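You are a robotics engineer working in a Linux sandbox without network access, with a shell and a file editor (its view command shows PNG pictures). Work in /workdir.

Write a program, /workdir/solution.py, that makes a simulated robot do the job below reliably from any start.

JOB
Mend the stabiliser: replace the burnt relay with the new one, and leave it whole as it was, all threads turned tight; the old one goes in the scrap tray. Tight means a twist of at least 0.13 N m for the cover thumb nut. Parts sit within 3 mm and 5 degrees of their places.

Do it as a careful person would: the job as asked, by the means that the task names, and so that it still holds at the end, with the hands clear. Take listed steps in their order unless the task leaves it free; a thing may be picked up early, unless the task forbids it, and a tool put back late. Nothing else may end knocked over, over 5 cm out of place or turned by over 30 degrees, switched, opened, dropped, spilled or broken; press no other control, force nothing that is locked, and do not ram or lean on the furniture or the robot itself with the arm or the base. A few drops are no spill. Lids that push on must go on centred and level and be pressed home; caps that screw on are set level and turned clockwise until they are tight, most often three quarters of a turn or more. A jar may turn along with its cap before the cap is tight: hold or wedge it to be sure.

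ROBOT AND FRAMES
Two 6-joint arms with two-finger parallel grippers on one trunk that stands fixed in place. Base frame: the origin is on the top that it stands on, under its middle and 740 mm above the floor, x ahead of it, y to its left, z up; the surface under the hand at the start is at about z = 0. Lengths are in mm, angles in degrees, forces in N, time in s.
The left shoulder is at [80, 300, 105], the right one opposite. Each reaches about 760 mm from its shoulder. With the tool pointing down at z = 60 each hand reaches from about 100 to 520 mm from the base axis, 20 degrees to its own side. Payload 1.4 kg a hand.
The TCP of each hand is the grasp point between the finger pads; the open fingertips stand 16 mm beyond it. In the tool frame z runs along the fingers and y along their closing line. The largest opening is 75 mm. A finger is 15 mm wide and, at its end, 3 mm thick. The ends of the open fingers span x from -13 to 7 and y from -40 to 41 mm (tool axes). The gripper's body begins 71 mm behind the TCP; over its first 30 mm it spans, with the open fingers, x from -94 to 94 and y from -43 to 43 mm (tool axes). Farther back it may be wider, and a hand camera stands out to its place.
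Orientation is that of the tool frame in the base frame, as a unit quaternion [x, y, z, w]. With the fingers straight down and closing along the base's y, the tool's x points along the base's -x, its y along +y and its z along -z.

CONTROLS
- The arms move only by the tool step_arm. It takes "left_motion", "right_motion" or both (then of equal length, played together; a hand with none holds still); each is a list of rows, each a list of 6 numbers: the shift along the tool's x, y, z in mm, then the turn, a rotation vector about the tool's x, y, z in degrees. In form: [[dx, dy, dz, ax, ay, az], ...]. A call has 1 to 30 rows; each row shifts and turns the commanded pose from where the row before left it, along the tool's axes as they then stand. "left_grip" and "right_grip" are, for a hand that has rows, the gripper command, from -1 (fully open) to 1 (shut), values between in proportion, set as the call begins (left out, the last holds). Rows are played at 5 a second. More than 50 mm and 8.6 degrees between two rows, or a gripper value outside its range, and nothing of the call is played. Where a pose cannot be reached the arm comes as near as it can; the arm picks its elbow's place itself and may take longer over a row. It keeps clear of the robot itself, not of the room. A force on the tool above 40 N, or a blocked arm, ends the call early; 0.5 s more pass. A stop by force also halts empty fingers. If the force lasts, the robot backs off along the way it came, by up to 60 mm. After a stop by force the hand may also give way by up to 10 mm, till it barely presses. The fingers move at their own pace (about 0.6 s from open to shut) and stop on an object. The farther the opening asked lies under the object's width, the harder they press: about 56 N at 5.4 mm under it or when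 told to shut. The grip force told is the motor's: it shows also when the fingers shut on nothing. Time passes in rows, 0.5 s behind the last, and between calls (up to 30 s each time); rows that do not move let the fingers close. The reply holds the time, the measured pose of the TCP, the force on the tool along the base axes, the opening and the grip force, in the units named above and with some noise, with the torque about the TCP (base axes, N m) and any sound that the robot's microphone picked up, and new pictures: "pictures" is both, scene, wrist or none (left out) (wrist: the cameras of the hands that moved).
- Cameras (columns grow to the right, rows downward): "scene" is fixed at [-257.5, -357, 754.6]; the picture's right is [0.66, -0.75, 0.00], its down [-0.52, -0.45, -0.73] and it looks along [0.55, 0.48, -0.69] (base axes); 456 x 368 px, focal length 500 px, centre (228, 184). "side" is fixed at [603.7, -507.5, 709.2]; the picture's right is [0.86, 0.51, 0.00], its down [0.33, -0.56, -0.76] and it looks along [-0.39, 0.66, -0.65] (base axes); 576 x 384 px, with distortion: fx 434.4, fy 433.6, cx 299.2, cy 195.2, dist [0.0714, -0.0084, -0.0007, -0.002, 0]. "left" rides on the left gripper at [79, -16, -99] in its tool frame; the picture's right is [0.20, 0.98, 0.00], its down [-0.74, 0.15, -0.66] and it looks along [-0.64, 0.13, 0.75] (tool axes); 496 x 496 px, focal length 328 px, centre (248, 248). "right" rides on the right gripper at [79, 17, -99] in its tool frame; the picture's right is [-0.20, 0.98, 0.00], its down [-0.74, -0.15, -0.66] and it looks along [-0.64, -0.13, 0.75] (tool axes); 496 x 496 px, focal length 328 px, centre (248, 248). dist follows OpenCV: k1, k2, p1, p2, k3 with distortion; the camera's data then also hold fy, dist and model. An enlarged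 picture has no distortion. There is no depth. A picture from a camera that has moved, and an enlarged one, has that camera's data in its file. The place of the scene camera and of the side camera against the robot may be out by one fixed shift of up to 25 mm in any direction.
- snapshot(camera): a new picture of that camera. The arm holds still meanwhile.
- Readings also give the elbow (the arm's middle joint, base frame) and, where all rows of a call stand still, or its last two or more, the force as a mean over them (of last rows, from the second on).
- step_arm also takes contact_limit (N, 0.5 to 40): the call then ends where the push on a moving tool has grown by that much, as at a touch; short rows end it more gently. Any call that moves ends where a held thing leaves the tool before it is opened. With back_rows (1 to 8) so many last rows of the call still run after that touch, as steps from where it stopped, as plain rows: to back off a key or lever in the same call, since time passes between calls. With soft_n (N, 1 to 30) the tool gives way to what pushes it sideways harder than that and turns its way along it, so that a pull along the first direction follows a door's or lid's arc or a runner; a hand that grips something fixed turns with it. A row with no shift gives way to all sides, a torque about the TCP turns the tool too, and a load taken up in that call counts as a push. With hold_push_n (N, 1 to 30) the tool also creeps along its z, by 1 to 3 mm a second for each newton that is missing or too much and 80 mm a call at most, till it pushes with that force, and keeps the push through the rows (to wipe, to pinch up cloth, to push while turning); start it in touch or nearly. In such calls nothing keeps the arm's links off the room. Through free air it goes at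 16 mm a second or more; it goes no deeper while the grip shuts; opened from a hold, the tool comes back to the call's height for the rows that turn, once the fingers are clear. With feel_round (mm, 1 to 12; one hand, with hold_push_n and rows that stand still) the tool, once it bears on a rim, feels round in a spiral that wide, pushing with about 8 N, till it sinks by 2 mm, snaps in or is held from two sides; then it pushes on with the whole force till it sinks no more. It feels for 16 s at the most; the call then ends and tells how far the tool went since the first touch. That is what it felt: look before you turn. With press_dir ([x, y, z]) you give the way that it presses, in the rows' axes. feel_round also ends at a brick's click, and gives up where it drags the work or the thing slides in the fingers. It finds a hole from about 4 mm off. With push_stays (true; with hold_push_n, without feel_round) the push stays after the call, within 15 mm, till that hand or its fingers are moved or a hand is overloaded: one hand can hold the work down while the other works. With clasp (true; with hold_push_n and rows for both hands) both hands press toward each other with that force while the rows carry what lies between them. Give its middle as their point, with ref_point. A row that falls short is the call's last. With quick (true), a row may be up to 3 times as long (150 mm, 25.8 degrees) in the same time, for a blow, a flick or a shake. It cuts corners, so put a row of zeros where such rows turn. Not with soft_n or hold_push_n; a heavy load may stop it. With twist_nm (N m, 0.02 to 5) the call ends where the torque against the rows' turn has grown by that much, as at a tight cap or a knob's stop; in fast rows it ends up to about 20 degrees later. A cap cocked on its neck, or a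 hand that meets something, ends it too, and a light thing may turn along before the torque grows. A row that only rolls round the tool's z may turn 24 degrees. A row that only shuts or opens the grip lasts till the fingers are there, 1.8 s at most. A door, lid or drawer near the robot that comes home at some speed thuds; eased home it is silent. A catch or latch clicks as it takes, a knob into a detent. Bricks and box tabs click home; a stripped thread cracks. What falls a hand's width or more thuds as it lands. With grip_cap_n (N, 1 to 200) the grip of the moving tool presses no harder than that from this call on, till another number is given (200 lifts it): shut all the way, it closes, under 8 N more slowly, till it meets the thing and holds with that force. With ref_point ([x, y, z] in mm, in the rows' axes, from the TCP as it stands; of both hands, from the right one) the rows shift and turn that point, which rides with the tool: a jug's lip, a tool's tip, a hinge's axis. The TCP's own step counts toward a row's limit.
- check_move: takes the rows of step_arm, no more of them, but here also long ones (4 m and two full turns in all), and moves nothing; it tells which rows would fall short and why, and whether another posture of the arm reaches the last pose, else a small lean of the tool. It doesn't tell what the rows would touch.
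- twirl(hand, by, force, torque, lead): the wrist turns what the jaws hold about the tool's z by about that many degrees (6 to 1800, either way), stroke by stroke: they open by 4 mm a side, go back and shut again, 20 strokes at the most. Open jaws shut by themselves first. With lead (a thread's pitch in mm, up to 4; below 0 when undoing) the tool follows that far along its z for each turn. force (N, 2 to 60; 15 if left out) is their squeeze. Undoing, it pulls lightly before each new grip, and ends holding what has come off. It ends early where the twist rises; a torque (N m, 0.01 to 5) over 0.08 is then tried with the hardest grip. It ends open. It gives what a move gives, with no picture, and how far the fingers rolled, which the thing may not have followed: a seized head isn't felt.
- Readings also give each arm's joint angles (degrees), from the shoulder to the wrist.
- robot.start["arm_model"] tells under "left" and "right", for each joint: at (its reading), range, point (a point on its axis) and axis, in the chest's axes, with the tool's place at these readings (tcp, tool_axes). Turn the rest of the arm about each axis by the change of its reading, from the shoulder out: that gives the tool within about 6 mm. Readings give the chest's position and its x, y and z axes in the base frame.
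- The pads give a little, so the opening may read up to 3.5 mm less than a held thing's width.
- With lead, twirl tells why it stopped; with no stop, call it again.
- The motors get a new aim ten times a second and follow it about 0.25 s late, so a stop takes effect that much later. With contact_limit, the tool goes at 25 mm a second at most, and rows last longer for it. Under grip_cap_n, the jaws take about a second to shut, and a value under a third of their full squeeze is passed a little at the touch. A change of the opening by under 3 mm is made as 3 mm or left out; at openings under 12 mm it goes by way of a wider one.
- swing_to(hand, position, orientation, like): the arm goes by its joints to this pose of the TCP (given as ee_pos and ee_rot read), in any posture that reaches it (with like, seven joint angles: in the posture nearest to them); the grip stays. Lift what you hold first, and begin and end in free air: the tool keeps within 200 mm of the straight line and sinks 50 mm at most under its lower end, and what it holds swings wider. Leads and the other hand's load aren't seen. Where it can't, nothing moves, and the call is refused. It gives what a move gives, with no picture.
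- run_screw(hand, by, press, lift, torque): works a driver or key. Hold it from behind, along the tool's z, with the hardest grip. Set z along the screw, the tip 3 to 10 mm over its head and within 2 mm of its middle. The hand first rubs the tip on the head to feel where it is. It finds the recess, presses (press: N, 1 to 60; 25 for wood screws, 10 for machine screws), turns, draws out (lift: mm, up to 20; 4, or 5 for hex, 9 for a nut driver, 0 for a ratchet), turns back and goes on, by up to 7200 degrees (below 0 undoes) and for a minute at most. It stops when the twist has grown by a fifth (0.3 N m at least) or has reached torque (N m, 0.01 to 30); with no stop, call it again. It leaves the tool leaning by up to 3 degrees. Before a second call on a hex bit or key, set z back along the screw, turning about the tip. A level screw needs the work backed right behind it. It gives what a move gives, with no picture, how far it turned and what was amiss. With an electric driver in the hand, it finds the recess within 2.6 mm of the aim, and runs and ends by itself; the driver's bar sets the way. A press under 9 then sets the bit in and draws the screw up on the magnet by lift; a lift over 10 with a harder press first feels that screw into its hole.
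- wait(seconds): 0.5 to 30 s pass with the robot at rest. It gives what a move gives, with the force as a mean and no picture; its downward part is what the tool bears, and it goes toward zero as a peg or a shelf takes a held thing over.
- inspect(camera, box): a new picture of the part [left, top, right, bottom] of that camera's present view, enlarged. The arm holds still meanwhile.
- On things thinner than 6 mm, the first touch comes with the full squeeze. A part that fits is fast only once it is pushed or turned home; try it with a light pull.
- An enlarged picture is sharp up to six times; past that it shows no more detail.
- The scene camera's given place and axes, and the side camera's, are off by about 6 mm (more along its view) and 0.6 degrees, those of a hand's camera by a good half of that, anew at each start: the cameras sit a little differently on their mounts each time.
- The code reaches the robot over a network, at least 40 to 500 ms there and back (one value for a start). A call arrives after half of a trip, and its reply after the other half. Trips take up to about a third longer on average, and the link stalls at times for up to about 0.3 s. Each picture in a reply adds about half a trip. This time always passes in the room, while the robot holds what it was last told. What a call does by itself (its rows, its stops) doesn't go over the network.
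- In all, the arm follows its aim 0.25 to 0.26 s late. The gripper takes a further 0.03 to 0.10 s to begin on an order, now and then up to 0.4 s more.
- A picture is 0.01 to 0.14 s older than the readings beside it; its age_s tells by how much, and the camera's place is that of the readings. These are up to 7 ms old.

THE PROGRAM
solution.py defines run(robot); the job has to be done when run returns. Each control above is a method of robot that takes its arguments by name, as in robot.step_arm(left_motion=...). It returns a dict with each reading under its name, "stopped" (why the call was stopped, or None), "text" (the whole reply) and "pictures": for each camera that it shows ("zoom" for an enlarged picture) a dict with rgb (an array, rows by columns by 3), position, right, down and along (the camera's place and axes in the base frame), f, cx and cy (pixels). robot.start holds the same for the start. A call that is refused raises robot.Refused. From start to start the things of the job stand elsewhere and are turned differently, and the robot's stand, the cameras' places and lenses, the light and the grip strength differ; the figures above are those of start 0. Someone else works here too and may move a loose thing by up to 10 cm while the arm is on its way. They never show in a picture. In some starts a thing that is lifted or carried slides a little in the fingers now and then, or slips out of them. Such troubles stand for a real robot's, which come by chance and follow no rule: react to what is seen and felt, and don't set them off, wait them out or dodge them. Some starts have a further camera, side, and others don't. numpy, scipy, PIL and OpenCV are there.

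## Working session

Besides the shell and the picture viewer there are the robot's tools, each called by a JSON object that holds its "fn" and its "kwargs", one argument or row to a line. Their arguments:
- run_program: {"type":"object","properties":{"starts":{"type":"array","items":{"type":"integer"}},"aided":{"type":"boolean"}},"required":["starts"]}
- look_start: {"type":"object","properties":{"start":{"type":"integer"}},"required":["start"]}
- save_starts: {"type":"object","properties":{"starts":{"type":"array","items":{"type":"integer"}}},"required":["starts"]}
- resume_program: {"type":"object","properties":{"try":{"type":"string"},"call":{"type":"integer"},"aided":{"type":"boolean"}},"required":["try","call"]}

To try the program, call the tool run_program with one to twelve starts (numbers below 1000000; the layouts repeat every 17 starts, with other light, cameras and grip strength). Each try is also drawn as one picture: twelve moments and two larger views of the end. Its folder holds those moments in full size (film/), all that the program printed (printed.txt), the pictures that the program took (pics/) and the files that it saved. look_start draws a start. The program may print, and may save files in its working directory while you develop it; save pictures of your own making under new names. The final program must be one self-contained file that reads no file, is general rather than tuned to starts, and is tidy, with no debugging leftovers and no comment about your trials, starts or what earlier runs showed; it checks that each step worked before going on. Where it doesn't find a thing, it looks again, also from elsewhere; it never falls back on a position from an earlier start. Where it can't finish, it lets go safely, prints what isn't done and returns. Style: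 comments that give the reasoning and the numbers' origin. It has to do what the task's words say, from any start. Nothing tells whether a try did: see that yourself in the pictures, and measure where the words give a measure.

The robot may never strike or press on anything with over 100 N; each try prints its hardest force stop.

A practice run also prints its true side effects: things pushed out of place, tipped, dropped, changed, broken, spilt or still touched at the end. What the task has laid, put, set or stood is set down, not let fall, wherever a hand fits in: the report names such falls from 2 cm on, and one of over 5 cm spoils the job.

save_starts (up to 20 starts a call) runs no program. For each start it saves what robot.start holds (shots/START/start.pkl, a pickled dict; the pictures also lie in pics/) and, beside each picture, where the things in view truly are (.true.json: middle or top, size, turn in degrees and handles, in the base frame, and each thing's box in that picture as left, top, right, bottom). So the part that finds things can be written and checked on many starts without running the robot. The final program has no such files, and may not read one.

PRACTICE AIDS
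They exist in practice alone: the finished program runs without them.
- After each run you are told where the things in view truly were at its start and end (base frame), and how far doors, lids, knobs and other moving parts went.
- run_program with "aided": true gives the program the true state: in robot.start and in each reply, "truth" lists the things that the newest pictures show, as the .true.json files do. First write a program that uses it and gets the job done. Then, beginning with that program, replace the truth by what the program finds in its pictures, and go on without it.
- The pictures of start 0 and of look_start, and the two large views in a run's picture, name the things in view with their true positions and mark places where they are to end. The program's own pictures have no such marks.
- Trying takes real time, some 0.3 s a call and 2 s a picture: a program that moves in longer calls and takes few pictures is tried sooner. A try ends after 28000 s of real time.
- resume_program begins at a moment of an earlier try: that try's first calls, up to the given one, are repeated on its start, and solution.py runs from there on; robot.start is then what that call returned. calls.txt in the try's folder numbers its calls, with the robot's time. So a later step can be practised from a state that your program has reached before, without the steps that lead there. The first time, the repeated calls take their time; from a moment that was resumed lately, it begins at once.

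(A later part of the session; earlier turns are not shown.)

```bash
cd /workdir && cat src/g_eyes.py src/z_dbg.py
```

```text
# ----------------------------------------------------------- finding things

def settled(name, old, new):
    """The resting pose old, slid and turned on its level top as near to the pose new as it gets."""
    before, after = middle(name, old), middle(name, new)
    return shift(*after[:2]) @ spin(z=rotvec(new @ inv(old))[2]) @ shift(*-before[:2]) @ old


class Eyes:
    """Keeps track of where everything is. places holds where the parts belong in the stabiliser's
    frame, and fitted names those that are there."""

    def __init__(self, robot):
        self.room = Room()
        # The robot's mast leans back from a round foot on the origin.
        self.room.put("foot", np.eye(4), [((-47, -25, 0), (47, 25, 50)), ((-25, -47, 0), (25, 47, 50)),
                                          ((-38, -38, 0), (38, 38, 50)), ((-34, -34, 0), (34, 34, 120))])
        self.room.put("mast", shift(z=90) @ spin(y=-23), [((-24, -24, 0), (24, 24, 600))])
        body = Room()
        body.things.update(self.room.things)
        self.arms = [Arm(robot, side, self.room, body) for side in ("left", "right")]
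        self.cameras = [Camera(robot, name) for name in ("scene", "side") if name in robot.start["pictures"]]
        self.places = {"cover": np.eye(4), "burnt relay": SEAT}
        self.places.update({nut: pose(stud + COVER_TOP * EZ) for nut, stud in zip(NUTS, STUDS)})
        self.fitted, self.carried, self.lost, self.sought = set(self.places), set(), set(), set()
        self.surveyed, self.spared = False, np.zeros(3)
        for arm in self.arms:
            self.room.put(arm.side, pose(arm.base), [((-38, -38, 0), (45, 38, 135)), ((-36, -100, 0), (36, 100, 3))])

    def other(self, arm):
        return self.arms[arm is self.arms[0]]

    def park(self, arm, *stance):
        goal = arm.parking(*stance)
        if abs(goal - arm.q).max() > 5:
            arm.go(goal)

    def park_both(self, first):
        """Where one arm bars the other's way, it has to go first."""
        try:
            self.park(first)
        except Stuck:
            self.park(self.other(first))
            self.park(first)
        self.park(self.other(first))

    def home(self, name):
        return self.room["chassis"] @ self.places[name]

    def stands(self):
        return self.room["holder"] @ STAND @ spin(z=np.arange(0, 360, 15))

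    def put(self, name, T):
        """Notes a thing's place. The stabiliser takes its parts with it."""
        if name == "cover" and name in self.room and T[:3, 0] @ self.room[name][:3, 0] < 0:
            # The cover looks the same from both sides, but it is to go back as it was.
            T = T @ spin(z=180)
        if name == "cover" and name in self.fitted:
            name, T = "chassis", T @ inv(self.places[name])
        self.room.put(name, T)
        if name == "chassis":
            for part in self.fitted:
                self.room.put(part, self.home(part))

    def outside(self):
        """What shows of the stabiliser."""
        return "cover" if "cover" in self.fitted else "chassis"

    # -- fitting shapes

    def fit(self, view, name, T, own):
        """Fits a thing that is expected at T; own says how far off it may be, in base axes."""
        nuts = [i for i, nut in enumerate(NUTS) if nut in self.fitted]
        skip = ("chassis", *self.fitted) if name in self.fitted and "relay" not in name else (name,)
        skip = {*skip} - {"cover"} | {name}

        def shape(eye):
            edges = cover_shape(eye, nuts) if name == "cover" else SHAPES[name](eye)
            return edges[self.room.in_sight(carry(T, edges[:, :3]), place(view.T), skip, view.camera)]

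        return fit_edges([view], shape, T, seen_from(view, T, *view.camera.doubt, own))

    def close_up(self, camera, name, T, mm):
        """A picture of the thing. Enlarged to under 0.2 mm a pixel, it would show the knurls and
        bevels that the shapes leave out."""
        return camera.look(middle(name, T), max(50, size(name) + 3 * mm + camera.doubt[0]))

    def confirm(self, camera, name, mm=3.0, degrees=3.0):
        """Corrects the place of a thing at rest, and returns its pose as this camera sees it."""
        guess = self.room[name]
        fit = self.fit(self.close_up(camera, name, guess, mm), name, guess, [mm, mm, 0.3, 0.3, 0.3, degrees])
        # A thing that has slid along one of its sides still fits by half, so such a fit is believed
        # only once the thing has been looked for all over.
        if fit.merit > (0.45 if name in self.sought else 0.58):
            self.put(name, settled(name, guess, fit.T))
            return fit.T
        if fit.count < (30 if fit.quality > 0.3 else 15):
            # Too little of it shows to tell anything new.
            return guess
        raise Lost(name, "doesn't show in its place")

    def visit(self, target, distance, elevation=(45, 85), azimuth=(-180, 180), skip=(), first=None):
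        """Takes an empty hand to where it sees the target, the nearer one if it can, and returns it."""
        for arm in sorted(self.arms, key=lambda arm: (arm is not first, norm(target - arm.base))):
            postures = arm.viewpoints(target, distance, elevation, azimuth, skip=(*skip, "arms"))
            if len(postures) and not arm.held:
                if not self.other(arm).held:
                    self.park(self.other(arm))
                arm.go(postures[0], grip=75)
                return arm
        return None

    def study(self, name, first=None, azimuth=(-180, 180)):
        """Has a close look at a thing, and returns the camera that it was had with."""
        target, distance = middle(name, self.room[name]) + 15 * EZ, np.array([130, 220]) + size(name) / 2
        skip = ("chassis", *self.fitted) if name == self.outside() else (name,)
        # From straight above, a nut looks much the same either way up.
        elevation = (40, 65) if name in NUTS else (45, 85)
        camera = self.visit(target, distance, elevation, azimuth, skip, first) or self.cameras[0]
        T = self.room[name]
        if name not in ("chassis", "holder", *self.fitted) and not ("relay" in name and T[2, 2] > 0.99):
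            # From afar, a loose thing's ends and sides are easily taken for each other.
            old = self.fit(self.close_up(camera, name, T, 5), name, T, [5, 5, 0.5, 0.5, 0.5, 5])
            fit, T = self.identify(camera, name, vector(*target[:2], max(lowest(name, T), 0)), [T])
            if fit.merit > 0.5 and (fit.evidence > old.evidence or old.merit < 0.7):
                self.put(name, T)
        self.confirm(camera, name, 5, 5)
        return camera

    def read_key(self, name, first=None):
        """A relay's outline is the same whichever way its key faces. Only the white marks on its
        top tell, which are bluer than amber, brown or black."""
        x, y = grid(np.arange(-15.5, 16), np.arange(-15.5, 16))
        white = np.any([(x > low[0]) & (y > low[1]) & (x < high[0]) & (y < high[1]) for low, high in MARKS[name]], 0)
        for azimuth in (-180, 180), (-180, 0), (0, 180):
            camera = self.study(name, first, azimuth)
            view, guesses = self.close_up(camera, name, self.room[name], 0), self.room[name] @ spin(z=[0, 90, 180, 270])
            uv = view.project(carry(guesses, vector(x, y, RELAY_TOP)))
            match = np.array([np.corrcoef(blue, white)[0, 1] for blue in view.colour(uv)[..., 2]])
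            if view.shows(uv).all() and match.max() > np.sort(match)[-2] + 0.15:
                self.put(name, guesses[match.argmax()])
                return
        raise Stuck(f"the key of the {name} can't be made out")

    # -- searching

    def likely_spots(self, view, name, near=None):
        """Places where a thing of this colour could rest, the likeliest first. A thing that fell or
        was moved is seldom more than 120 mm from the place near."""
        for other in (*NUTS, "new relay", "burnt relay"):
            if other in self.room:
                view.hide(carry(self.room[other], corners(*BOXES[other][0])))
        x, y = np.meshgrid(np.arange(-60, 640, 4.0), np.arange(-640, 641, 4.0), indexing="ij")
        tops = self.room.top(vector(x, y).reshape(-1, 3))
        if name == "cover" and name in self.fitted:
            tops[:, 2] = COVER_BOX[0][2]
        points = tops + middle(name, stances(name)[0]) * (1.5 if name in ("cover", "chassis") else 1)
        uv = view.project(points)
        shown = view.shows(uv)
        shown[shown] = self.room.in_sight(points[shown], place(view.T), looker=view.camera)
        if shown.sum() < 100:
            return np.zeros((0, 3))
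        colour = np.log(view.colour(uv.reshape(x.shape + (2,))).reshape(-1, 3) + 12)
        red, green, blue = (colour - np.median(colour[shown], 0)).T
        usual, scatter = TINTS[name]
        off = (vector(red - green, blue - green, (red + green + blue) / 3) - usual) / scatter
        like = ndimage.gaussian_filter((shown * np.exp(-0.5 * (off ** 2).sum(1))).reshape(x.shape), size(name) / 12)
        peak = ((like == ndimage.maximum_filter(like, int(size(name) / 2))) & (like > 0.06)).ravel()
        spots, like = tops[peak], like.ravel()[peak]
        if near is not None:
            like = like / (1 + (norm((spots - near)[:, :2], axis=1) / 120) ** 4)
        return spots[np.argsort(-like)][:3]

    def identify(self, camera, name, spot, last=()):
        """The best fit of a thing in any of its stances around the spot, and the pose that it then
        rests in. The search misses now and then, so a poor one is made again around its best.
        last holds poses near which a thing that was carried may also have come to lean."""
        mm, tried = 4 + size(name) / 7, []
        view = self.close_up(camera, name, pose(spot) @ stances(name)[0], mm)
        for _ in range(3):
            guesses = pose(spot) @ spin(z=rng.uniform(-10, 10)) @ stances(name)
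            if name == "new relay" and "holder" in self.room and norm(spot - place(self.room["holder"])) < 50:
                guesses = np.concatenate([guesses, self.stands()[:6:2]])
            tried += [(self.fit(view, name, T, [mm, mm, 0.5, 0.5, 0.5, 9]), T) for T in guesses]
            tried.sort(key=lambda pair: -pair[0].evidence)
            guess = settled(name, tried[0][1], tried[0][0].T)
            fit = self.fit(view, name, guess, [3, 3, 0.5, 0.5, 0.5, 3])
            if fit.merit > (0.85 if name in NUTS else 0.7) and fit.count > 2 * size(name):
                return fit, settled(name, guess, fit.T)
            spot = vector(*(middle(name, guess)[:2] + rng.normal(size=2) * mm / 2), spot[2])
        if len(last) and name in self.carried - self.fitted:
            free = self.tumbled(view, name, [guess, *last] + [near.T for near, _ in tried[2:11:3]])
            if free.merit > 0.66 and free.evidence > 1.3 * fit.evidence:
                # A nut is too small for its size to tell its distance; it rests on what is under it.
                sight = place(free.T) - place(view.T)
                return free, pose((name in NUTS) * sight * (spot[2] - lowest(name, free.T)) / sight[2]) @ free.T
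        return fit, settled(name, guess, fit.T)

    def tumbled(self, view, name, guesses):
        """The best fit of a thing that has fallen and may lean on others at any slant. Poses are
        drawn around the guesses, and then ever nearer around those that fit best."""
        centre, fits = pose(middle(name, np.eye(4))), [Fit(T) for T in guesses]
        for scale in 1.0, 0.8, 0.5, 0.25:
            spread = scale * np.repeat([8 + size(name) / 8, 14], 3)
            drawn = [fits[k % len(fits)].T @ centre @ screw(rng.normal(size=6) * spread) @ inv(centre) for k in range(32)]
            fits += [self.fit(view, name, T, spread / 2) for T in drawn]
            fits = sorted(fits, key=lambda fit: -fit.evidence)[:5]
        return self.fit(view, name, fits[0].T, [2] * 6)

    def lookouts(self, near=None):
        """The fixed cameras, then the hands: around the place near, and then over the whole table.
        Until the tall things have been found, the hands only turn inward where they are parked."""
        yield from self.cameras
        if not self.surveyed:
            for arm in self.arms:
                for yaw, tilt in (-30, 22), (-25, 50):
                    self.park(arm, yaw, tilt)
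                    yield arm
                self.park(arm)
            return
        targets = vector(*grid((330, 100), (230, 0, -230, 450, -450)))
        sides = [(-180, 180)] * len(targets)
        if near is not None:
            targets = [near * [1, 1, 0]] * 3 + sorted(targets, key=lambda p: norm(p - near))
            sides = [(-180, -60), (60, 180), (-60, 60)] + sides
        for target, side in zip(targets, sides):
            arm = self.visit(self.room.top(target[None])[0] + 20 * EZ, (240, 380), (55, 88), side)
            if arm:
                yield arm

    def find(self, name):
        """Searches for a thing, from more and more places."""
        parts = ["chassis", *self.fitted] if name == self.outside() else [name]
        known = {part: self.room.things[part] for part in parts if part in self.room}
        near, last = None, ()
        if name in known:
            near = middle(name, self.room[name])
            last = shift(z=np.linspace(0, middle(name, stances(name)[0])[2] - near[2], 4)) @ self.room[name]
        for camera in self.lookouts(near):
            # Where the thing was must not hide it; but the arms still keep clear of that place.
            for part in known:
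                self.room.take(part)
            spots = self.likely_spots(camera.look(), name, near)
            found = next((T for fit, T in (self.identify(camera, name, spot, last) for spot in spots)
                          if fit.merit > 0.6), None)
            self.room.things.update(known)
            if found is not None:
                return self.put(name, found)
        raise Stuck(f"the {name} can't be found")

    def find_again(self, name):
        """A fitted part has either been moved with the stabiliser or has come out of it, and a
        loose one may have dropped back into its place."""
        self.sought.add(name)
        if name in ("chassis", *self.fitted):
            self.find(self.outside())
            camera = self.study(self.outside())
            if name in ("chassis", "cover"):
                return
            home = self.home(name)
            if self.fit(self.close_up(camera, name, home, 2), name, home, [1, 1, 1, 1, 1, 2]).merit > 0.45:
                return
            self.fitted.discard(name)
            self.carried.add(name)
        self.find(name)
        self.study(name)
        if name in self.places and name != "cover" and self.room[name][2, 2] > 0.99:
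            if (abs(place(inv(self.home(name)) @ self.room[name])) < [3, 3, 12]).all():
                self.fitted.add(name)

    def find_leaflet(self, views):
        """Tries every place from which the leaflet would face the robot for light paper inside its
        border and none outside. 22 mm to either side allow for the cameras' errors."""
        x, y, yaw = grid(np.arange(240, 640, 14), np.arange(-420, 421, 14), np.arange(-48, 49, 6))
        poses = shift(x, y) @ spin(z=yaw) @ LEAFLET_LEAN
        border, score = leaflet_shape(None)[::5], np.zeros(len(poses))
        for view in views:
            light = np.log(ndimage.grey_closing(view.rgb.mean(2), 9) + 12)
            rings = []
            for way in (22, 8, -22, -45):
                uv = view.project(carry(poses, border[:, :3] + way * border[:, 6:9]))
                u, v = np.clip(uv, 0, [view.w - 1, view.h - 1]).astype(int).transpose(2, 0, 1)
                rings.append(np.where(view.shows(uv), light[v, u], np.nan))
            step = np.fmax(*rings[:2]) - np.fmax(*rings[2:])
            front = carry(inv(poses), place(view.T))[:, 2] > 0
            score += front * np.nansum(np.clip((step - 0.1) / 0.4, -1, 1), 1)
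        return poses[score.argmax()]

    def put_leaflet(self, T, margin):
        """The board, and the prop behind it."""
        side, top = LEAFLET[0] / 2 + margin, LEAFLET[1] + margin
        self.room.put("leaflet", T, [((-side, -margin, -30), (side, top, margin)), ((-side, 60, -170), (side, 200, 0))])

    # -- getting to know the room

    def calibrate_arms(self):
        """Shows each hand's camera the closed stabiliser from seven very different postures."""
        sights = []
        for arm in self.arms:
            visited, good, arm.doubt = [], 0, (8.0, 2.5)
            while good < 7:
                if len(visited) - good > 3:
                    raise Lost("cover", "doesn't show in its place")
                S = self.room["chassis"]
                postures = arm.viewpoints(place(S) + 110 * EZ, (170, 270) if good else (230, 330), (30, 88),
                                          skip=("chassis", *self.fitted))
                if not len(postures):
                    raise Stuck(f"the {arm.side} hand gets no sight of the stabiliser")
                if visited:
                    novelty = norm((postures[:, None] - visited) * [1, 1, 1, 1, 1, 0.6], axis=2).min(1)
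                    postures = postures[np.argsort(-novelty)[len(postures) // 8:]]
                arm.go(postures[0])
                visited.append(arm.q)
                view, mm = arm.look(), 1 if sights else 15
                fit = self.fit(view, "cover", S, [mm, mm, 0, 0, 0, 1 if sights else 3])
                if fit.merit > 0.6:
                    sights.append((arm, view, fit))
                    S, misses = calibrate(sights, S)
                    self.put("chassis", S)
                    arm.doubt, good = (4.0, 1.0), good + 1
            arm.doubt = (1.0, 0.25)
            self.park(arm)
        if np.median(misses) > 1.5:
            raise Lost("cover", "moved while it was being measured")

    def survey(self):
        """Finds the tall things roughly, and then sets all cameras right by the stabiliser."""
        # No loose thing is higher than a lying relay.
        self.room.table = 35.0
        for arm in self.arms:
            for height in (150, 120, 180):
                arm.move(arm.facing(arm.base + [200, arm.mirror * 60, height]), tries=1)
                if arm.find_mount():
                    break
            self.park(arm)
        self.find("cover")
        self.put_leaflet(self.find_leaflet([camera.look() for camera in self.lookouts()]), 35)
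        self.calibrate_arms()
        S = self.room["chassis"]
        for camera in self.cameras:
            fit = self.fit(self.close_up(camera, "cover", S, 5), "cover", S, np.zeros(6))
            if fit.merit > 0.6:
                camera.error, camera.doubt = S @ inv(fit.T) @ camera.error, (2.0, 0.2)
        views = [camera.look() for camera in self.lookouts()]
        leaflet = self.find_leaflet(views)
        fit = fit_edges(views, leaflet_shape, leaflet, seen_from(views[0], leaflet, 1, 0.1, [15, 15, 0, 0, 0, 4]))
        self.put_leaflet(*(fit.T, 6) if fit.merit > 0.35 else (leaflet, 25))
        self.surveyed = True

    def find_parts(self):
        names = ("holder", "tray", "new relay")
        for name in names:
            if name not in self.room:
                self.find(name)
        for name in names:
            self.study(name)
        self.room.table = 0.0

import pickle,time,sys,traceback
np.set_printoptions(precision=1,suppress=True,linewidth=190)
import builtins
LF=[]
def print(*a,loud=False,**k):
    if not LF:LF.append(open('log.txt','w'))
    k.pop('file',None)
    if a and isinstance(a[0],str) and a[0].startswith('Trouble'):
        e=sys.exc_info()[1];a=(a[0]+' @'+'/'.join(f.name for f in traceback.extract_tb(e.__traceback__)[1:])[-70:],)
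        if not isinstance(e,Stuck):builtins.print(traceback.format_exc(limit=-3));builtins.print(traceback.format_exc(),file=LF[0])
    builtins.print(*a,**k,file=LF[0],flush=True)
    if loud or a and isinstance(a[0],str) and a[0].startswith(('Trouble','NOT','== END','Not done','Done')):builtins.print(LAST.get('t'),*[x[:130] if isinstance(x,str) else x for x in a],**k)
CF=[]
LOG=[];VERB=2;RESUME=None;STOP=None;CALLS=[0];LAST={};TRUTH={}
class Proxy:
    def __init__(s,robot,start=None):s.r=robot;s.start=start or robot.start;s.Refused=robot.Refused
    def __getattr__(s,k):
        f=getattr(s.r,k)
        def g(**kw):
            r=f(**kw);CALLS[0]+=1;LAST.update({k:r[k] for k in r if k!='pictures'})
            for t in r.get('truth',[]):
                if 'centre' in t:TRUTH[t['name']+(str(int(t['centre'][1]>TRUTH.get('voltage stabiliser',{'centre':[0,0]})['centre'][1])) if 'nut' in t['name'] else '')]=dict(t,t=r.get('t',LAST.get('t')))
            if not CF:CF.append(open('steps.txt','w'))
            if k=='step_arm':
                sd=[x for x in('left','right') if x+'_motion' in kw]
                builtins.print(CALLS[0],r['t'],stack()[-50:],*[f"{x[0]} n{len(kw[x+'_motion'])} p{r[x+'_ee_pos']} f{r[x+'_force']} o{r[x+'_opening']} q{np.round(r[x+'_joint angles']).astype(int)}" for x in sd],'|',' / '.join(l for l in r['text'].split('\n') if not l.startswith(('left_','right_','t:','chest','truth')))[:260],file=CF[0],flush=True)
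            if k=='step_arm' and (r.get('stopped') or r.get('heard')):print('   !',r['t'],(r.get('stopped') or '')[:120],r.get('heard') or '',stack())
            return r
        return g
def stack():
    f=sys._getframe(1);o=[]
    while f:
        if f.f_code.co_filename==stack.__code__.co_filename and f.f_code.co_name not in('g','stack','w','run','attempt','<lambda>','<listcomp>','fit_edges','fit','play','trace','follow'):o.append(f.f_code.co_name)
        f=f.f_back
    return '/'.join(o[::-1])
def keep(tag,v,**k):
    LOG.append(dict(tag=tag,jpg=cv2.imencode('.png',np.uint8(np.clip(v.rgb+.5,0,255)))[1] if not LOG or LOG[-1].get('id')!=id(v) else None,id=id(v),f=v.f,c=v.c,T=v.T,hidden=np.packbits(v.hidden),tool=getattr(v,'tool',None),t=LAST.get('t'),**k));HOLD[:]=[v]
HOLD=[]
def dump(): pickle.dump(LOG,open('log.pkl','wb'))
_fit=fit_edges
def fit_edges(views,shape,T,spread,search=True):
    f=_fit(views,shape,T,spread,search);fr=sys._getframe(1);name=''
    while fr and not name:name=fr.f_locals.get('name','');fr=fr.f_back
    st=stack()
    for v in views:keep(st+':'+str(name),v,fit=f.T,guess=T,spread=spread,quality=f.quality,count=f.count,edges=shape(carry(inv(f.T),place(v.T))).astype(np.float32))
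    if VERB>2 or VERB>1 and 'identify' not in st and 'calibrate' not in st:print(f'   [{len(LOG)-1}]',st[-48:],name,round(f.quality,2),round(f.count),unscrew(inv(T)@f.T))
    return f
def wrap_method(cls,name,after):
    f=getattr(cls,name)
    def w(self,*a,**k):
        r=f(self,*a,**k);after(self,r,*a,**k);return r
    setattr(cls,name,w)
TN={'new relay':'new relay','burnt relay':'burnt relay','holder':'relay holder','tray':'scrap tray','cover':'stabiliser cover','chassis':'voltage stabiliser'}
def tr(n):
    t=TRUTH.get(TN.get(n,n));return (t['centre'],t['yaw'],t['tilt']) if t else ''
wrap_method(Eyes,'find',lambda s,r,n:print('  found',n,LAST['t'],middle(n,s.room[n]),round(float(heading(s.room[n][:3,2 if abs(s.room[n][2,2])<.5 else 0]))),'truth',tr(n)))
wrap_method(Eyes,'identify',lambda s,r,c,n,spot,*x:VERB>1 and print(f'   [{len(LOG)-1}] identify',getattr(c,'name',None) or c.side,n,spot,round(r[0].merit,2),round(r[0].count),middle(n,r[1]),round(float(between(r[1][:3,2],EZ)))))
wrap_method(Eyes,'put_leaflet',lambda s,r,T,m:print('  leaflet',carry(T@inv(LEAFLET_LEAN),[94,0,0]),round(float(heading(T[:3,0]))),'truth',tr('leaflet')))
wrap_method(Eyes,'calibrate_arms',lambda s,r:print('  S',unscrew(s.room['chassis']),tr('chassis'),*[a.errors for a in s.arms],*[place(inv(a.given_mount)@a.mount) for a in s.arms]))
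wrap_method(Arm,'lower',lambda s,r,T,*a:VERB>1 and print('   lower',stack()[-30:],a,unscrew(T@inv(s.T))[3:],place(s.T)-place(T),s.force))
_cc=np.corrcoef
def _c(a,b):
    r=_cc(a,b);print(f'   key {r[0,1]:.2f}',end='');return r
np.corrcoef=_c
wrap_method(Eyes,'read_key',lambda s,r,n,*a:print(' ->',n,round(float(heading(s.room[n][:3,0]))),tr(n)))
wrap_method(Job,'tighten',lambda s,r,a,n,c,roll,fr:print('  tight',r,round(fr,2),a.torque[2],a.opening,round(a.rolled()-roll)))
wrap_method(Job,'stroke',lambda s,r,a,n,c,*x,**k:VERB>1 and print('   stroke',x,place(a.T)-c,a.force,a.torque[2],a.opening,round(a.rolled()),[t['centre'][2] for k,t in TRUTH.items() if 'nut' in k][:0]))
def gs(g):return f'b{between(g[:3,2],-EZ):.0f} {place(g)}'
wrap_method(Hands,'next_move',lambda s,r,n,t:print('  move',n,r[0].side,gs(r[1]),None if r[2] is None else place(r[2])))
wrap_method(Hands,'set_down',lambda s,r,a,g:print('  set down',place(g),round(float(between(g[:3,2],EZ)))))
wrap_method(Job,'plan_pull',lambda s,r:print('  pull',r[0].side,gs(r[1])))
wrap_method(Job,'hold_down',lambda s,r,a,l:print('  press',carry(inv(s.room['chassis'])@a.T,16*EZ),between(a.T[:3,2],-EZ).round(),round(r),a.force[2],len(a.mishaps)))
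def _lean(s,r,*a):
    st=stack()
    if VERB>1:print('   bear',st[-20:],s.side[0],place(s.T),s.force,s.torque*10,s.opening,np.array([a.force[2] for a in s.room.arms if a is not s]))
wrap_method(Arm,'bear',_lean)
_fl=Eyes.find_leaflet
def _fl2(s,views):
    for v in views:keep('leaflet0',v)
    return _fl(s,views)
Eyes.find_leaflet=_fl2
def state(job):
    return dict(start=job.arms[0].robot.start,things=dict(job.room.things),table=job.room.table,calls=CALLS[0],rng=rng.bit_generator.state,
      arms=[{k:v for k,v in a.__dict__.items() if k in('errors','mount','load','held','grasp','doubt','mishaps')} for a in job.arms],
      cams=[(c.error,c.doubt) for c in job.cameras],more={k:(v.copy() if hasattr(v,'copy') else v) for k,v in job.__dict__.items() if k not in('robot','room','arms','cameras')})
def restore(robot,st):
    j=Job(Proxy(robot,st['start']));j.room.things=st['things'];j.room.table=st['table'];CALLS[0]=st['calls'];rng.bit_generator.state=st['rng']
    for a,d in zip(j.arms,st['arms']):a.__dict__.update(d);a.set_errors(a.errors);a.note(robot.start)
    for c,(e,d) in zip(j.cameras,st['cams']):c.error,c.doubt=e,d
    LAST['t']=robot.start['t'];j.__dict__.update(st['more']);return j
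def run(robot):
    states={};k0=0;LAST['t']=0
    if RESUME:
        import glob
        k0=RESUME[1];job=restore(robot,pickle.load(open(glob.glob(f'/workdir/runs/{RESUME[0]}*/states.pkl')[0],'rb'))[k0])
    else:job=Job(Proxy(robot))
    steps=job.steps();t0=time.time()
    try:
        for k,(words,step) in list(enumerate(steps))[k0:STOP]:
            states[k]=state(job);print(f'== {k} {words} call {CALLS[0]} t {LAST["t"]} real {time.time()-t0:.0f}')
            if not job.attempt(step,TRIES):
                print('NOT DONE',words);job.give_up();return
        states[k+1]=state(job);print(f'== END call {CALLS[0]} t {LAST["t"]} real {time.time()-t0:.0f}')
    finally:dump();pickle.dump(states,open('states.pkl','wb'))
TRIES=5

DROP=0;MOVE=0;WHAT=('relay','cover');DR={}
def drng(robot):
    if 'g' not in DR:DR['g']=np.random.default_rng(int(abs(np.array(robot.start['left_ee_pos']+robot.start['right_ee_pos'])@[10,1e3,1e5,7,13,1e2])))
    return DR['g']
_play=Arm.play
def play(s,rows,grip=None,**o):
    st=stack()
    if DROP and s.held and any(w in s.held for w in WHAT) and not any(w in st for w in('pull','recover','bear','give_up')) and s.held not in DR.get('fitted',()):
        g=drng(s.robot);key=(st.split('/')[0],s.held)
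        if key not in DR:DR[key]=int(g.integers(3,12)) if g.random()<DROP else -1
        DR[key]-=1
        if DR[key]==0 and 'lower' not in st:
            name=s.held;s.held=None;_play(s,rows[:2],GRIPS[name][1]+8);_play(s,np.zeros((2,6)));s.held=name
            print('DROP',name,st[-40:],middle(name,s.T@inv(s.grasp)),loud=True)
            return _play(s,np.zeros((3,6)),0)
    return _play(s,rows,grip,**o)
Arm.play=play
_att=Job.attempt
def attempt(s,step,tries=6):
    n=getattr(step,'__name__','')
    if MOVE and n in('scrap','plug','put_cover_on','<lambda>') and 'chassis' in s.room:
        g=drng(s.arms[0].robot)
        names={'scrap':['tray'],'plug':['new relay','holder'],'put_cover_on':['cover']}.get(n,[x for x in NUTS if x not in s.fitted][:1] if 'new relay' in s.fitted else [])
        for name in names:
            if g.random()<MOVE:
                for _ in range(50):
                    T=pose(g.uniform(30,100)*bearing(g.uniform(0,360)))@s.room[name]@(np.eye(4) if 'relay' in name else spin(z=g.uniform(-15,15)))
                    if s.room.gap(carry_balls(T,balls_of(BOXES[name],10)),(name,'table'))>5:
                        print('MOVE',name,place(T)-place(s.room[name]),loud=True);s.room.put(name,T);break
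    return _att(s,step,tries)
Job.attempt=attempt
_pf=Hands.push_free
def push_free(s,n):
    T=s.room[n];_pf(s,n)
    if T is not s.room[n]:print('  pushed',n,middle(n,T),middle(n,s.room[n]),tr(n))
Hands.push_free=push_free
```

```bash
cd /workdir && cat src/f_arm.py
```

```text
# -------------------------------------------------------------------- arms

rng = np.random.default_rng(0)
# For each thing: the jaws' reading when they hold it, and their opening beside it.
GRIPS = {"cover": (13.8, 38), "first nut": (19.7, 38), "second nut": (19.7, 38),
         "new relay": (34.3, 50), "burnt relay": (34.3, 50)}
# An arm's base is solid up to 62 mm over the whole of its thin plate.
BASE_BOXES = ((-34, -106, 0), (42, 106, 62)), ((-54, -30, 0), (60, 30, 155)), ((-32, -54, 0), (36, 54, 155))
# The joints follow their command like springs of so many N m a radian.
STIFFNESS = np.array([80, 80, 80, 10, 10, 10])


class Arm(Chain):
    """One arm. self.T is where its fingers truly are: the reading, corrected for the joints' zero
    errors, which calibrate() finds from pictures, and for their sag."""

    def __init__(self, robot, side, room, body):
        start = robot.start
        super().__init__(start, side)
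        self.robot, self.side, self.room = robot, side, room
        room.arms.append(self)
        self.mirror = 1 if side == "left" else -1
        self.set_errors(np.zeros(11))
        self.doubt = (8.0, 2.5)
        self.sounds, self.balked, self.mishaps = [], False, np.zeros((0, 6))
        self.body = body
        body.put(side, pose(self.base), BASE_BOXES)
        self.empty()
        self.note(start)
        self.whole = start["pictures"][side]
        self.mount = self.given_mount = inv(self.read) @ View(self.whole).T
        shoulder, elbow, knuckle = self.points[1:4]
        # The forearm sets out from 60 mm above the elbow; the motor of joint 5 juts out in front.
        knee = elbow + 60 * turn(-76.2 * self.axes[2]) @ unit(knuckle - elbow)
        motor = self.wrist + 55 * unit(np.cross(self.wrist - knuckle, self.axes[3]))
        self.bulk = ((1, beads(shoulder + 0.3 * (elbow - shoulder), elbow, 38, 44, 5)),
                     (2, beads(knee, knuckle, 42, 38, 6)), (3, beads(self.wrist, motor, 40, 38, 2)))

    def empty(self):
        self.held, self.grasp, self.load = None, None, np.zeros((0, 4))

    def shun(self):
        """Notes that something went wrong in this posture, so that another is chosen if there is one."""
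        self.mishaps = np.vstack([self.mishaps, self.q])

    # -- kinematics

    def levers(self, q, point=(0, 0, 0)):
        """For each joint, how a point in the tool's axes shifts (in m) and turns when the joint
        turns by a radian. That is also the joint's share in a force and a torque at the point."""
        links = np.stack(self.links(q), -3)
        points, axes = (np.einsum("...jab,jb->...ja", links[..., :3, :3], v) for v in (self.points, self.axes))
        way = carry(links[..., 5:, :, :] @ self.tool, point) - points - place(links)
        return np.concatenate([np.cross(axes, way) / 1000, axes], -1)

    def sag(self, q):
        """The gears yield to the hand's weight: degrees for each metre of its lever on a joint."""
        return self.levers(q, (-44, 0, -110))[..., 2] * [0, -1.8, 0, -4.4, -7.7, 0]

    def wound(self, q, wrench):
        """The command under which the arm holds the posture q against a force and a torque."""
        return q - np.degrees(self.levers(q) @ wrench / STIFFNESS)

    def strength(self, q):
        """The most that the hand can push up or down with. The command may lead it by about
        90 mm, and a force of 40 N would stop it."""
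        return np.minimum(0.09 / (self.levers(q)[..., 2] ** 2 / STIFFNESS).sum(-1), 36)

    def set_errors(self, errors):
        """Six zero errors, then a shift and a tilt of the whole arm. The readings have been made to
        agree with the fingers' place in the start posture, and with their pitch under its sag."""
        self.errors, self.zero = errors, errors[:6]
        home = self.forward(self.home + self.zero + self.sag(self.home))
        self.stand = pose(place(self.tool)) @ screw(np.r_[errors[6:], 0] - [0, 0, 0, 0, 0.83, 0]) @ pose(-place(home))

    def true_pose(self, q):
        return self.stand @ self.forward(q + self.zero + self.sag(q))

    def solve(self, T):
        """The joint readings that put the fingers at T, and how many degrees the joints have left
        there: below 0 where T is out of reach."""
        q, short = self.backward(inv(self.stand) @ T)
        q = q - self.zero - self.sag(q - self.zero)
        return q, np.where(short > 0, -short, self.slack(q))

    def nearest(self, T):
        """Like solve, but where joint 4 would pass its stop the hand leans outward instead."""
        for _ in range(6):
            q = self.solve(T)[0]
            lean = np.maximum(q[..., 3] - (self.high[3] - 1.5), 0)
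            if lean.max() < 0.05:
                break
            T = pose(place(T), turn(-0.75 * lean[..., None] * bearing(self.signs[0] * q[..., 0] + 90)) @ T[..., :3, :3])
        return np.clip(q, self.low + 1, self.high - 1)

    def facing(self, p, tilt=0.0, roll=0.0):
        """The pose at p with the fingers tipped away from this arm's base."""
        return tool_pose(p, heading(p - self.base), tilt, roll)

    # -- clearance

    def hand(self, opening):
        fingers = [finger_points(FINGER_BALLS, finger, opening, self.mirror) for finger in (-1, 1)]
        return np.vstack(fingers + [HAND_BALLS * [1, self.mirror, 1, 1]])

    def balls(self, q, opening=None, read=False):
        """Upper arm, forearm, wrist, hand and load; with an opening, the hand is taken to be empty.
        With read, they are where the robot believes them to be, which may be 30 mm off."""
        links = self.links(q) if read else [self.stand @ link for link in self.links(q + self.zero + self.sag(q))]
        front = (self.hand(self.opening), self.load) if opening is None else (self.hand(opening), self.load[:0])
        return [carry_balls(links[j], balls) for j, balls in self.bulk] + [
            carry_balls(links[5] @ self.tool, balls) for balls in front]

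    def bulk_now(self):
        return self.balls(self.q)

    def parking(self, yaw=18.0, tilt=22.0):
        return self.solve(self.facing(self.base + 190 * bearing(self.mirror * yaw) + 230 * EZ, tilt))[0]

    def partner(self, skip, read=False):
        """The other arm's balls. Plans skip "arms": they count on it being parked by then."""
        other = self.room.arms[self is self.room.arms[0]]
        return other.balls(other.parking(), 75, read) if "arms" in skip else other.balls(other.q, None, read)

    def own_gap(self, q, opening=None, skip=()):
        """How near the robot believes the hand to be to its body and to the other hand. It refuses
        to go on somewhere between 12 and -15 mm, for its shapes differ from these."""
        hand = carry_balls(self.forward(q), self.hand(self.opening if opening is None else opening))
        return np.minimum(self.body.gap(hand, ("table",)), ball_gap(hand, self.partner(skip, True)[3]) - 5)

    def gap(self, q, opening=None, skip=()):
        """How near the arm and its load come to the things, to the other arm and to the arm itself.
        The links' shapes are known only roughly, so they count as 12 mm nearer."""
        upper, fore, wrist, hand, load = self.balls(q, opening)
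        front = np.concatenate([hand, load], -2)
        links = np.minimum(self.room.gap(np.concatenate([fore, wrist], -2), skip),
                           self.room.gap(upper, (*skip, self.side)))
        arms = ball_gap(np.concatenate([upper, fore, wrist, front], -2), np.vstack(self.partner(skip))) - 10
        return np.min([self.room.gap(front, skip), self.body.gap(front, ("table",)), ball_gap(front, upper), links - 12, arms,
                       self.own_gap(q, opening, skip)], 0)

    def cost(self, T, opening, skip=()):
        """What speaks against working at the poses T and coming down to them from 40 mm above:
        infinite where that can't be done, else the larger the nearer to end stops and things."""
        q, slack = self.solve(T)
        cost, skip = np.full(len(T), np.inf), (*skip, "arms")
        ok = np.flatnonzero(slack > 6)
        for part in np.array_split(ok, len(ok) // 2000 + 1):
            gap = self.gap(q[part], opening, skip) if len(part) else np.zeros(0)
            part, gap = part[gap > 1], gap[gap > 1]
            if len(part):
                above = shift(z=40) @ T[part]
                high = self.nearest(above)
                fine = (norm(place(self.true_pose(high)) - place(above), axis=-1) < 3) & (self.gap(high, opening, skip) > 1)
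                near = np.maximum(18 - self.own_gap(q[part], opening, skip), 0) / 2
                again = 8 * np.exp(-(norm(q[part, None] - self.mishaps, axis=-1) / 30) ** 2).sum(-1)
                cost[part] = np.where(fine, 6 / slack[part] + 2 / gap + near + again, np.inf)
        return cost

    def free(self, a, b, margin):
        """Whether the joints can go straight from a to b. Beside an obstacle the margin starts at
        what is there and grows with the distance."""
        way = np.linspace(a, b, int(np.clip(abs(b - a).max() / 2.5, 4, 50)) + 1)
        gap, points = self.gap(way), place(self.forward(way))
        run = np.cumsum(norm(np.diff(points, axis=0, prepend=points[:1]), axis=-1), 0)
        need = np.minimum(gap[0] + 0.15 * run, gap[-1] + 0.15 * (run[-1] - run)) - 1.5
        return (gap >= np.minimum(need, margin)).all(0)

    def branches(self, ways, reach, turning, margin):
        """Some of these ways, each made longer by a free move. Most of them draw the hand up and in."""
        n, ways = 60, [ways[k] for k in rng.integers(len(ways), size=60)]
        q = np.array([way[-1] for way in ways])
        step = spin(z=self.signs[0] * q[:, 0]) @ pose(reach * rng.uniform([-110, -50, -10], [40, 50, 170], (n, 3)))
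        via = self.nearest(pose(place(step)) @ self.true_pose(q))
        via[::2] += rng.normal(size=(n // 2, 6)) * [12 * reach, 0, 0, turning, turning, 1.5 * turning]
        good = np.flatnonzero((self.gap(via) > np.minimum(self.gap(q) + 3, margin)) & (self.slack(via) > 0))
        good = good[self.free(q[good], via[good], margin)] if len(good) else good
        return [np.vstack([ways[k], via[k]]) for k in good]

    def route(self, goal):
        """Postures that lead to the goal. If the direct way isn't free, ways branch out from both
        ends until two can be joined. They keep 14 mm off everything, or else 7 mm."""
        def length(pair):
            return norm(np.diff(np.vstack([pair[0], pair[1][::-1]]), axis=0) * [1, 1, 1, 0.6, 0.6, 0.3], axis=1).sum()

        for margin in (14.0, 7.0):
            trees = [self.q[None]], [goal[None]]
            for reach, turning in (0.4, 0), (1, 0), (1, 8), (0.4, 15), (2, 25), (0.7, 15), (1, 25), (2, 40), (1, 15):
                pairs = sorted(((a, b) for a in trees[0][-70:] for b in trees[1][-70:]), key=length)
                for a, b in pairs[:10] + pairs[10::max(1, len(pairs) // 25)]:
                    if self.free(a[-1], b[-1], margin):
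                        return np.vstack([a[1:], b[::-1]])
                for tree in trees:
                    tree += self.branches(tree, reach, turning, margin)
        raise Stuck(f"the {self.side} arm found no free way")

    # -- readings

    def note(self, reply):
        key = self.side + "_"
        self.read = pose(reply[key + "ee_pos"], Rotation.from_quat(reply[key + "ee_rot"]).as_matrix())
        self.q = np.array(reply[key + "joint angles"])[self.joints]
        self.force, self.torque = np.array(reply[key + "force"]), np.array(reply[key + "wrist_torque"])
        self.opening, self.squeeze = reply[key + "opening"], reply[key + "grasp_force"]

    def error(self):
        return self.true_pose(self.q) @ inv(self.forward(self.q))

    @property
    def T(self):
        return self.error() @ self.read

    # -- pictures

    def view_of(self, picture):
        view = View(picture)
        view.camera, view.q, view.read = self, self.q, view.T @ inv(self.given_mount)
        view.tool = self.error() @ view.read
        view.T = view.tool @ self.mount
        hulls = [finger_points(hull, finger, self.opening, self.mirror) for finger in (-1, 1) for hull in FINGER_HULLS]
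        for hull in hulls + [corners(*RAIL_BOX)]:
            view.hide(carry(view.tool, hull))
        return view

    def look(self, at=None, radius=30.0):
        """A picture from the hand's camera; with at, an enlarged one of the ball around it."""
        if at is None:
            return self.view_of(self.robot.snapshot(camera=self.side)["pictures"][self.side])
        box = zoom_box(self.whole, carry(inv(self.T @ self.mount), at), radius)
        return self.view_of(self.robot.inspect(camera=self.side, box=box)["pictures"]["zoom"])

    def viewpoints(self, target, distance, elevation=(35, 85), azimuth=(-180, 180), aim=(0, -0.35), skip=()):
        """Free postures with the target in plain sight, nearest first. aim is where it shows, in
        focal lengths from the picture's middle: the fingers fill much of the lower half."""
        far, up, around, roll = rng.uniform(*np.array([distance, elevation, azimuth, (-180, 180)]).T, (6000, 4)).T
        ray = unit([*aim, 1])
        straighten = pose(R=turn(unit(np.cross(ray, EZ)) * between(ray, EZ)))
        cameras = tool_pose(target, around + 180, 90 - up, roll) @ shift(z=-far) @ straighten
        q, slack = self.solve(cameras @ inv(self.mount))
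        order = np.argsort(norm((q - self.q) * [1, 1, 1, 1, 1, 0.6], axis=1))
        order = order[slack[order] > 3][:400]
        q, sight = q[order], np.linspace(target, place(cameras[order]), 25, axis=1)[:, 2:]
        sight = np.concatenate([sight, np.full(sight.shape[:-1] + (1,), 2.0)], -1)
        good = (self.gap(q) > 20) & (self.room.gap(sight, (*skip, "table")) > 0)
        return q[good & (ball_gap(sight, np.vstack(self.partner(skip))) > 0)]

    def find_mount(self):
        """The camera sits up to 10 mm off its given place; the fingers' outlines tell how far."""
        view = self.look()
        view.hidden[:] = 0
        fit = fit_edges([view], lambda eye: finger_shape(self.opening, self.mirror), view.tool,
                        [4, 4, 4, 0.35, 0.35, 0.35])
        if fit.quality > 0.7:
            self.mount = inv(fit.T) @ view.T
        return fit.quality > 0.7

    # -- motion

    def play(self, rows, grip=None, **options):
        options[self.side + "_motion"] = np.round(rows, 3).tolist()
        if grip is not None:
            options[self.side + "_grip"] = float(np.clip(1 - grip / 37.5, -1, 1))
        reply = self.robot.step_arm(**options)
        for arm in self.room.arms:
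            arm.note(reply)
        self.sounds.append(reply.get("heard") or "")
        if self.held and self.opening < GRIPS[self.held][0] - 5:
            name, T = self.held, self.T @ inv(self.grasp)
            self.empty()
            self.room.put(name, T)
            raise Lost(name, "slipped out of the fingers")
        self.balked = "would meet the robot's body" in reply["text"] or "leant on" in reply["text"]
        return reply["stopped"]

    def rest(self, rows=2, grip=None, **options):
        return self.play(np.zeros((rows, 6)), grip, **options)

    def trace(self, postures, start=None, **options):
        """Plays the steps between these joint readings; tells why it stopped, if it did."""
        poses = self.forward(np.asarray(postures))
        poses = poses if start is None else np.concatenate([start[None], poses])
        rows = unscrew(inv(poses[:-1]) @ poses[1:])
        # A row may shift by 50 mm and turn by 8.6 degrees; a longer one is played in parts.
        parts = 1 + (norm(rows.reshape(-1, 2, 3), axis=2) // [49, 8.5]).max(1).astype(int)
        rows = np.repeat(rows / parts[:, None], parts, 0)
        for i in range(0, len(rows), 30):
            stopped = self.play(rows[i:i + 30], **options)
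            if stopped:
                return stopped
        return None

    def follow(self, postures, **options):
        """Like trace, but from the reading, which makes up for what the hand lags. The commanded
        pose is turned against the reading by up to 2 degrees, or 5 mm in 150 mm; so a longer way
        is cut into legs."""
        way = np.vstack([place(self.read), place(self.forward(np.asarray(postures)))])
        legs = min(len(postures), 1 + int(norm(np.diff(way, axis=0), axis=1).sum() // 150))
        for leg in np.array_split(postures, legs):
            stopped = self.trace(leg, self.read, **options)
            if stopped:
                return stopped
        return None

    def straight(self, T, mm=20.0, degrees=6.0):
        """Joint readings along the straight way to T."""
        start = self.T
        way, twist = place(T) - place(start), rotvec(inv(start) @ T)
        n = int(np.ceil(max(norm(way) / mm, norm(twist) / degrees, 1e-3)))
        k = np.arange(1, n + 1)[:, None] / n
        return self.nearest(pose(place(start) + k * way, start[:3, :3] @ turn(k * twist)))

    def move(self, T, tol=1.5, tries=4, mm=20.0, degrees=6.0, **options):
        """Goes straight to T. The joints' friction leaves the hand a few mm short, so the rest is
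        sent again until the readings are within tol (mm, and half as many degrees)."""
        for _ in range(tries):
            postures = self.straight(T, mm, degrees)
            stopped = self.follow(postures, **options)
            if stopped:
                return stopped
            miss = unscrew(inv(self.read) @ self.forward(postures[-1]))
            if norm(miss[:3]) < tol and norm(miss[3:]) < max(tol / 2, 0.6):
                break
        return None

    def rolled(self):
        """The roll of the downward hand, as facing() counts it."""
        return wrap(heading(place(self.T) - self.base) + 180 - heading(self.T[:3, 0]))

    def sweep(self, poses, grip, **options):
        """Gives the jaws time to do as told, and then plays the steps between these poses as quick
        rows, which may turn by 25 degrees."""
        way = self.forward(self.nearest(poses))
        rows = [np.zeros(6)] * 2 + list(unscrew(inv(way[:-1]) @ way[1:]))
        return self.play(rows, grip, quick=True, **options)

    def lean(self, way, twist=(0, 0, 0)):
        """Puts the commanded pose further on (base axes) while the hand is held up by something."""
        row = (np.array([way, twist], float) @ self.read[:3, :3]).ravel() / 2
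        return self.play([row, row, np.zeros(6), np.zeros(6)])

    def bear(self, force, most=8.0, twist=(0, 0, 0)):
        """One step towards bearing straight down with that force, or pulling up if it is below 0.
        Each joint's spring is wound up by its share, so the soft wrist doesn't tip over. Half of
        any side load is taken off with it, which would make a fingertip slide or a plug jam."""
        felt = np.r_[self.force, self.torque]
        change = 0.5 * (np.r_[0, 0, 0, twist] - felt)
        change[2] = np.clip(force - felt[2], -most, most)
        return self.trace([self.wound(self.q, felt)] + [self.wound(self.q, felt + change)] * 3)

    def keep_bearing(self, force, steps):
        """Makes up for what the push lacks of that force, beyond the 2.5 N that friction blurs."""
        for _ in range(steps):
            if self.force[2] < force - 2.5:
                self.bear(force)

    def ease(self):
        """Takes a push or pull off, as far as it can be told from friction and a load's weight."""
        for _ in range(6):
            if not -12 < self.force[2] < 6:
                self.bear(0, 12)

    def lower(self, T, until, force, touch=0.0):
        """Sinks towards the pose T and returns the height above it at which the hand ends: under
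        until, or where it has come to bear with that force. Steps of 3 mm, always downward, keep
        the joints sliding, so that the hand also steers sideways to within half a millimetre.
        The force is judged by the way that the hand falls behind, which friction doesn't falsify;
        higher than touch, the hand may still be crossing the dead band of its joints."""
        lead, height = 0.0, self.T[2, 3] - T[2, 3]
        while height > until and lead < (2 * force if height < touch + 4 else 30):
            self.follow(self.straight(shift(z=height - 3) @ T))
            if self.balked:
                raise Stuck(f"something is in the way of the {self.side} arm")
            sunk, height = height - self.T[2, 3] + T[2, 3], self.T[2, 3] - T[2, 3]
            lead = 0.0 if sunk > 2 else lead + 3 - max(sunk, 0)
        if lead > 6:
            # Or the hand would leap down when the jaws open.
            self.lean((lead - 4) * EZ)
        return height

    def go(self, goal, pace=1.0, grip=None):
        """Goes to the joint readings goal through free air, and comes to rest there."""
        if grip is not None and abs(grip - self.opening) > 3:
            self.rest(1, grip)
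        postures = [self.q]
        for q in self.route(goal):
            way = self.forward(np.linspace(postures[-1], q, 20))
            run = norm(unscrew(inv(way[:-1]) @ way[1:]).reshape(-1, 2, 3), axis=2).sum(0)
            n = int(np.ceil(max(run[0] / 32, run[1] / 6.5, abs(q - postures[-1]).max() / 6, 1) / pace))
            postures += list(np.linspace(postures[-1], q, n + 1)[1:])
        stopped = self.follow(postures[1:] + [goal] * 2)
        if stopped:
            raise Stuck(f"the {self.side} arm was stopped on its way: {stopped}")
        if abs(self.q - goal).max() > 12:
            raise Stuck(f"the {self.side} arm didn't get where it was sent")


class Camera:
    """A fixed camera; error is the correction of its given place."""

    def __init__(self, robot, name):
        self.robot, self.name, self.whole = robot, name, robot.start["pictures"][name]
        self.error, self.doubt = np.eye(4), (14.0, 0.6)

    def look(self, at=None, radius=None):
        if at is None:
            view = View(self.robot.snapshot(camera=self.name)["pictures"][self.name])
        else:
            box = zoom_box(self.whole, carry(inv(self.error @ View(self.whole).T), at), radius)
            view = View(self.robot.inspect(camera=self.name, box=box)["pictures"]["zoom"])
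        view.T, view.camera = self.error @ view.T, self
        return view


def zoom_box(picture, Xc, radius):
    """The box around a ball at Xc (camera axes), kept inside the picture and under 6 times."""
    h, w = picture["rgb"].shape[:2]
    half = np.clip(picture["f"] * radius / max(Xc[2], 1), min(h, w) / 12, min(h, w) / 2)
    u, v = Xc[:2] / max(Xc[2], 1) * picture["f"] + [picture["cx"], picture["cy"]]
    u, v = np.clip(u, half, w - half), np.clip(v, half, h - half)
    return [int(u - half), int(v - half), int(u + half), int(v + half)]


def seen_from(view, T, mm, degrees, own=(0, 0, 0, 0, 0, 0)):
    """The uncertainty of a thing's pose T: that of the camera that shows it, and its own, which is
    given along and about the base's axes."""
    A, B = np.eye(6), np.kron(np.eye(2), T[:3, :3].T)
    A[:3, 3:] = np.cross(carry(inv(T), place(view.T)), np.eye(3)).T * np.pi / 180
    return A @ np.diag(np.repeat([mm, degrees], 3) ** 2.0) @ A.T + B @ np.diag(np.square(own, dtype=float)) @ B.T


def calibrate(sights, guess):
    """Finds the arms' errors and the stabiliser's pose on the table from sights of it: (arm, view,
    fit). Returns that pose and, for each sight, how many standard deviations it is off."""
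    arms = list(dict.fromkeys(arm for arm, _, _ in sights))
    # Play in the gears leaves about 0.4 mm and 0.12 degrees that no fixed error explains.
    weights = np.array([inv(np.linalg.cholesky(fit.cov + seen_from(view, fit.T, 0.4, 0.12))) for _, view, fit in sights])
    seen = np.array([inv(fit.T) @ view.T @ inv(view.read @ arm.mount) @ arm.forward(view.q) for arm, view, fit in sights])
    owner, q = np.array([arms.index(arm) for arm, _, _ in sights]), np.array([view.q for _, view, _ in sights])

    def located(x):
        return guess @ screw(np.r_[x[0], x[1], 0, 0, 0, x[2]])

    def misses(x):
        tools = np.zeros(seen.shape)
        for k, arm in enumerate(arms):
            arm.set_errors(x[3 + 11 * k:14 + 11 * k])
            tools[owner == k] = arm.true_pose(q[owner == k])
        return np.einsum("nab,nb->na", weights, unscrew(seen @ inv(tools) @ located(x)))

    # The errors' usual sizes: half a degree at the big joints, 1 to 3 degrees at the wrist.
    spread = np.r_[30, 30, 10, np.tile([0.5, 0.5, 0.5, 2, 1.5, 2.5, 1.2, 1.2, 1.2, 0.25, 0.4], len(arms))]
    x = least_squares(lambda x: np.r_[misses(x).ravel(), x / spread],
                      np.r_[0, 0, 0, np.concatenate([arm.errors for arm in arms])], loss="soft_l1", f_scale=2).x
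    return located(x), np.sqrt((misses(x) ** 2).mean(1))
```

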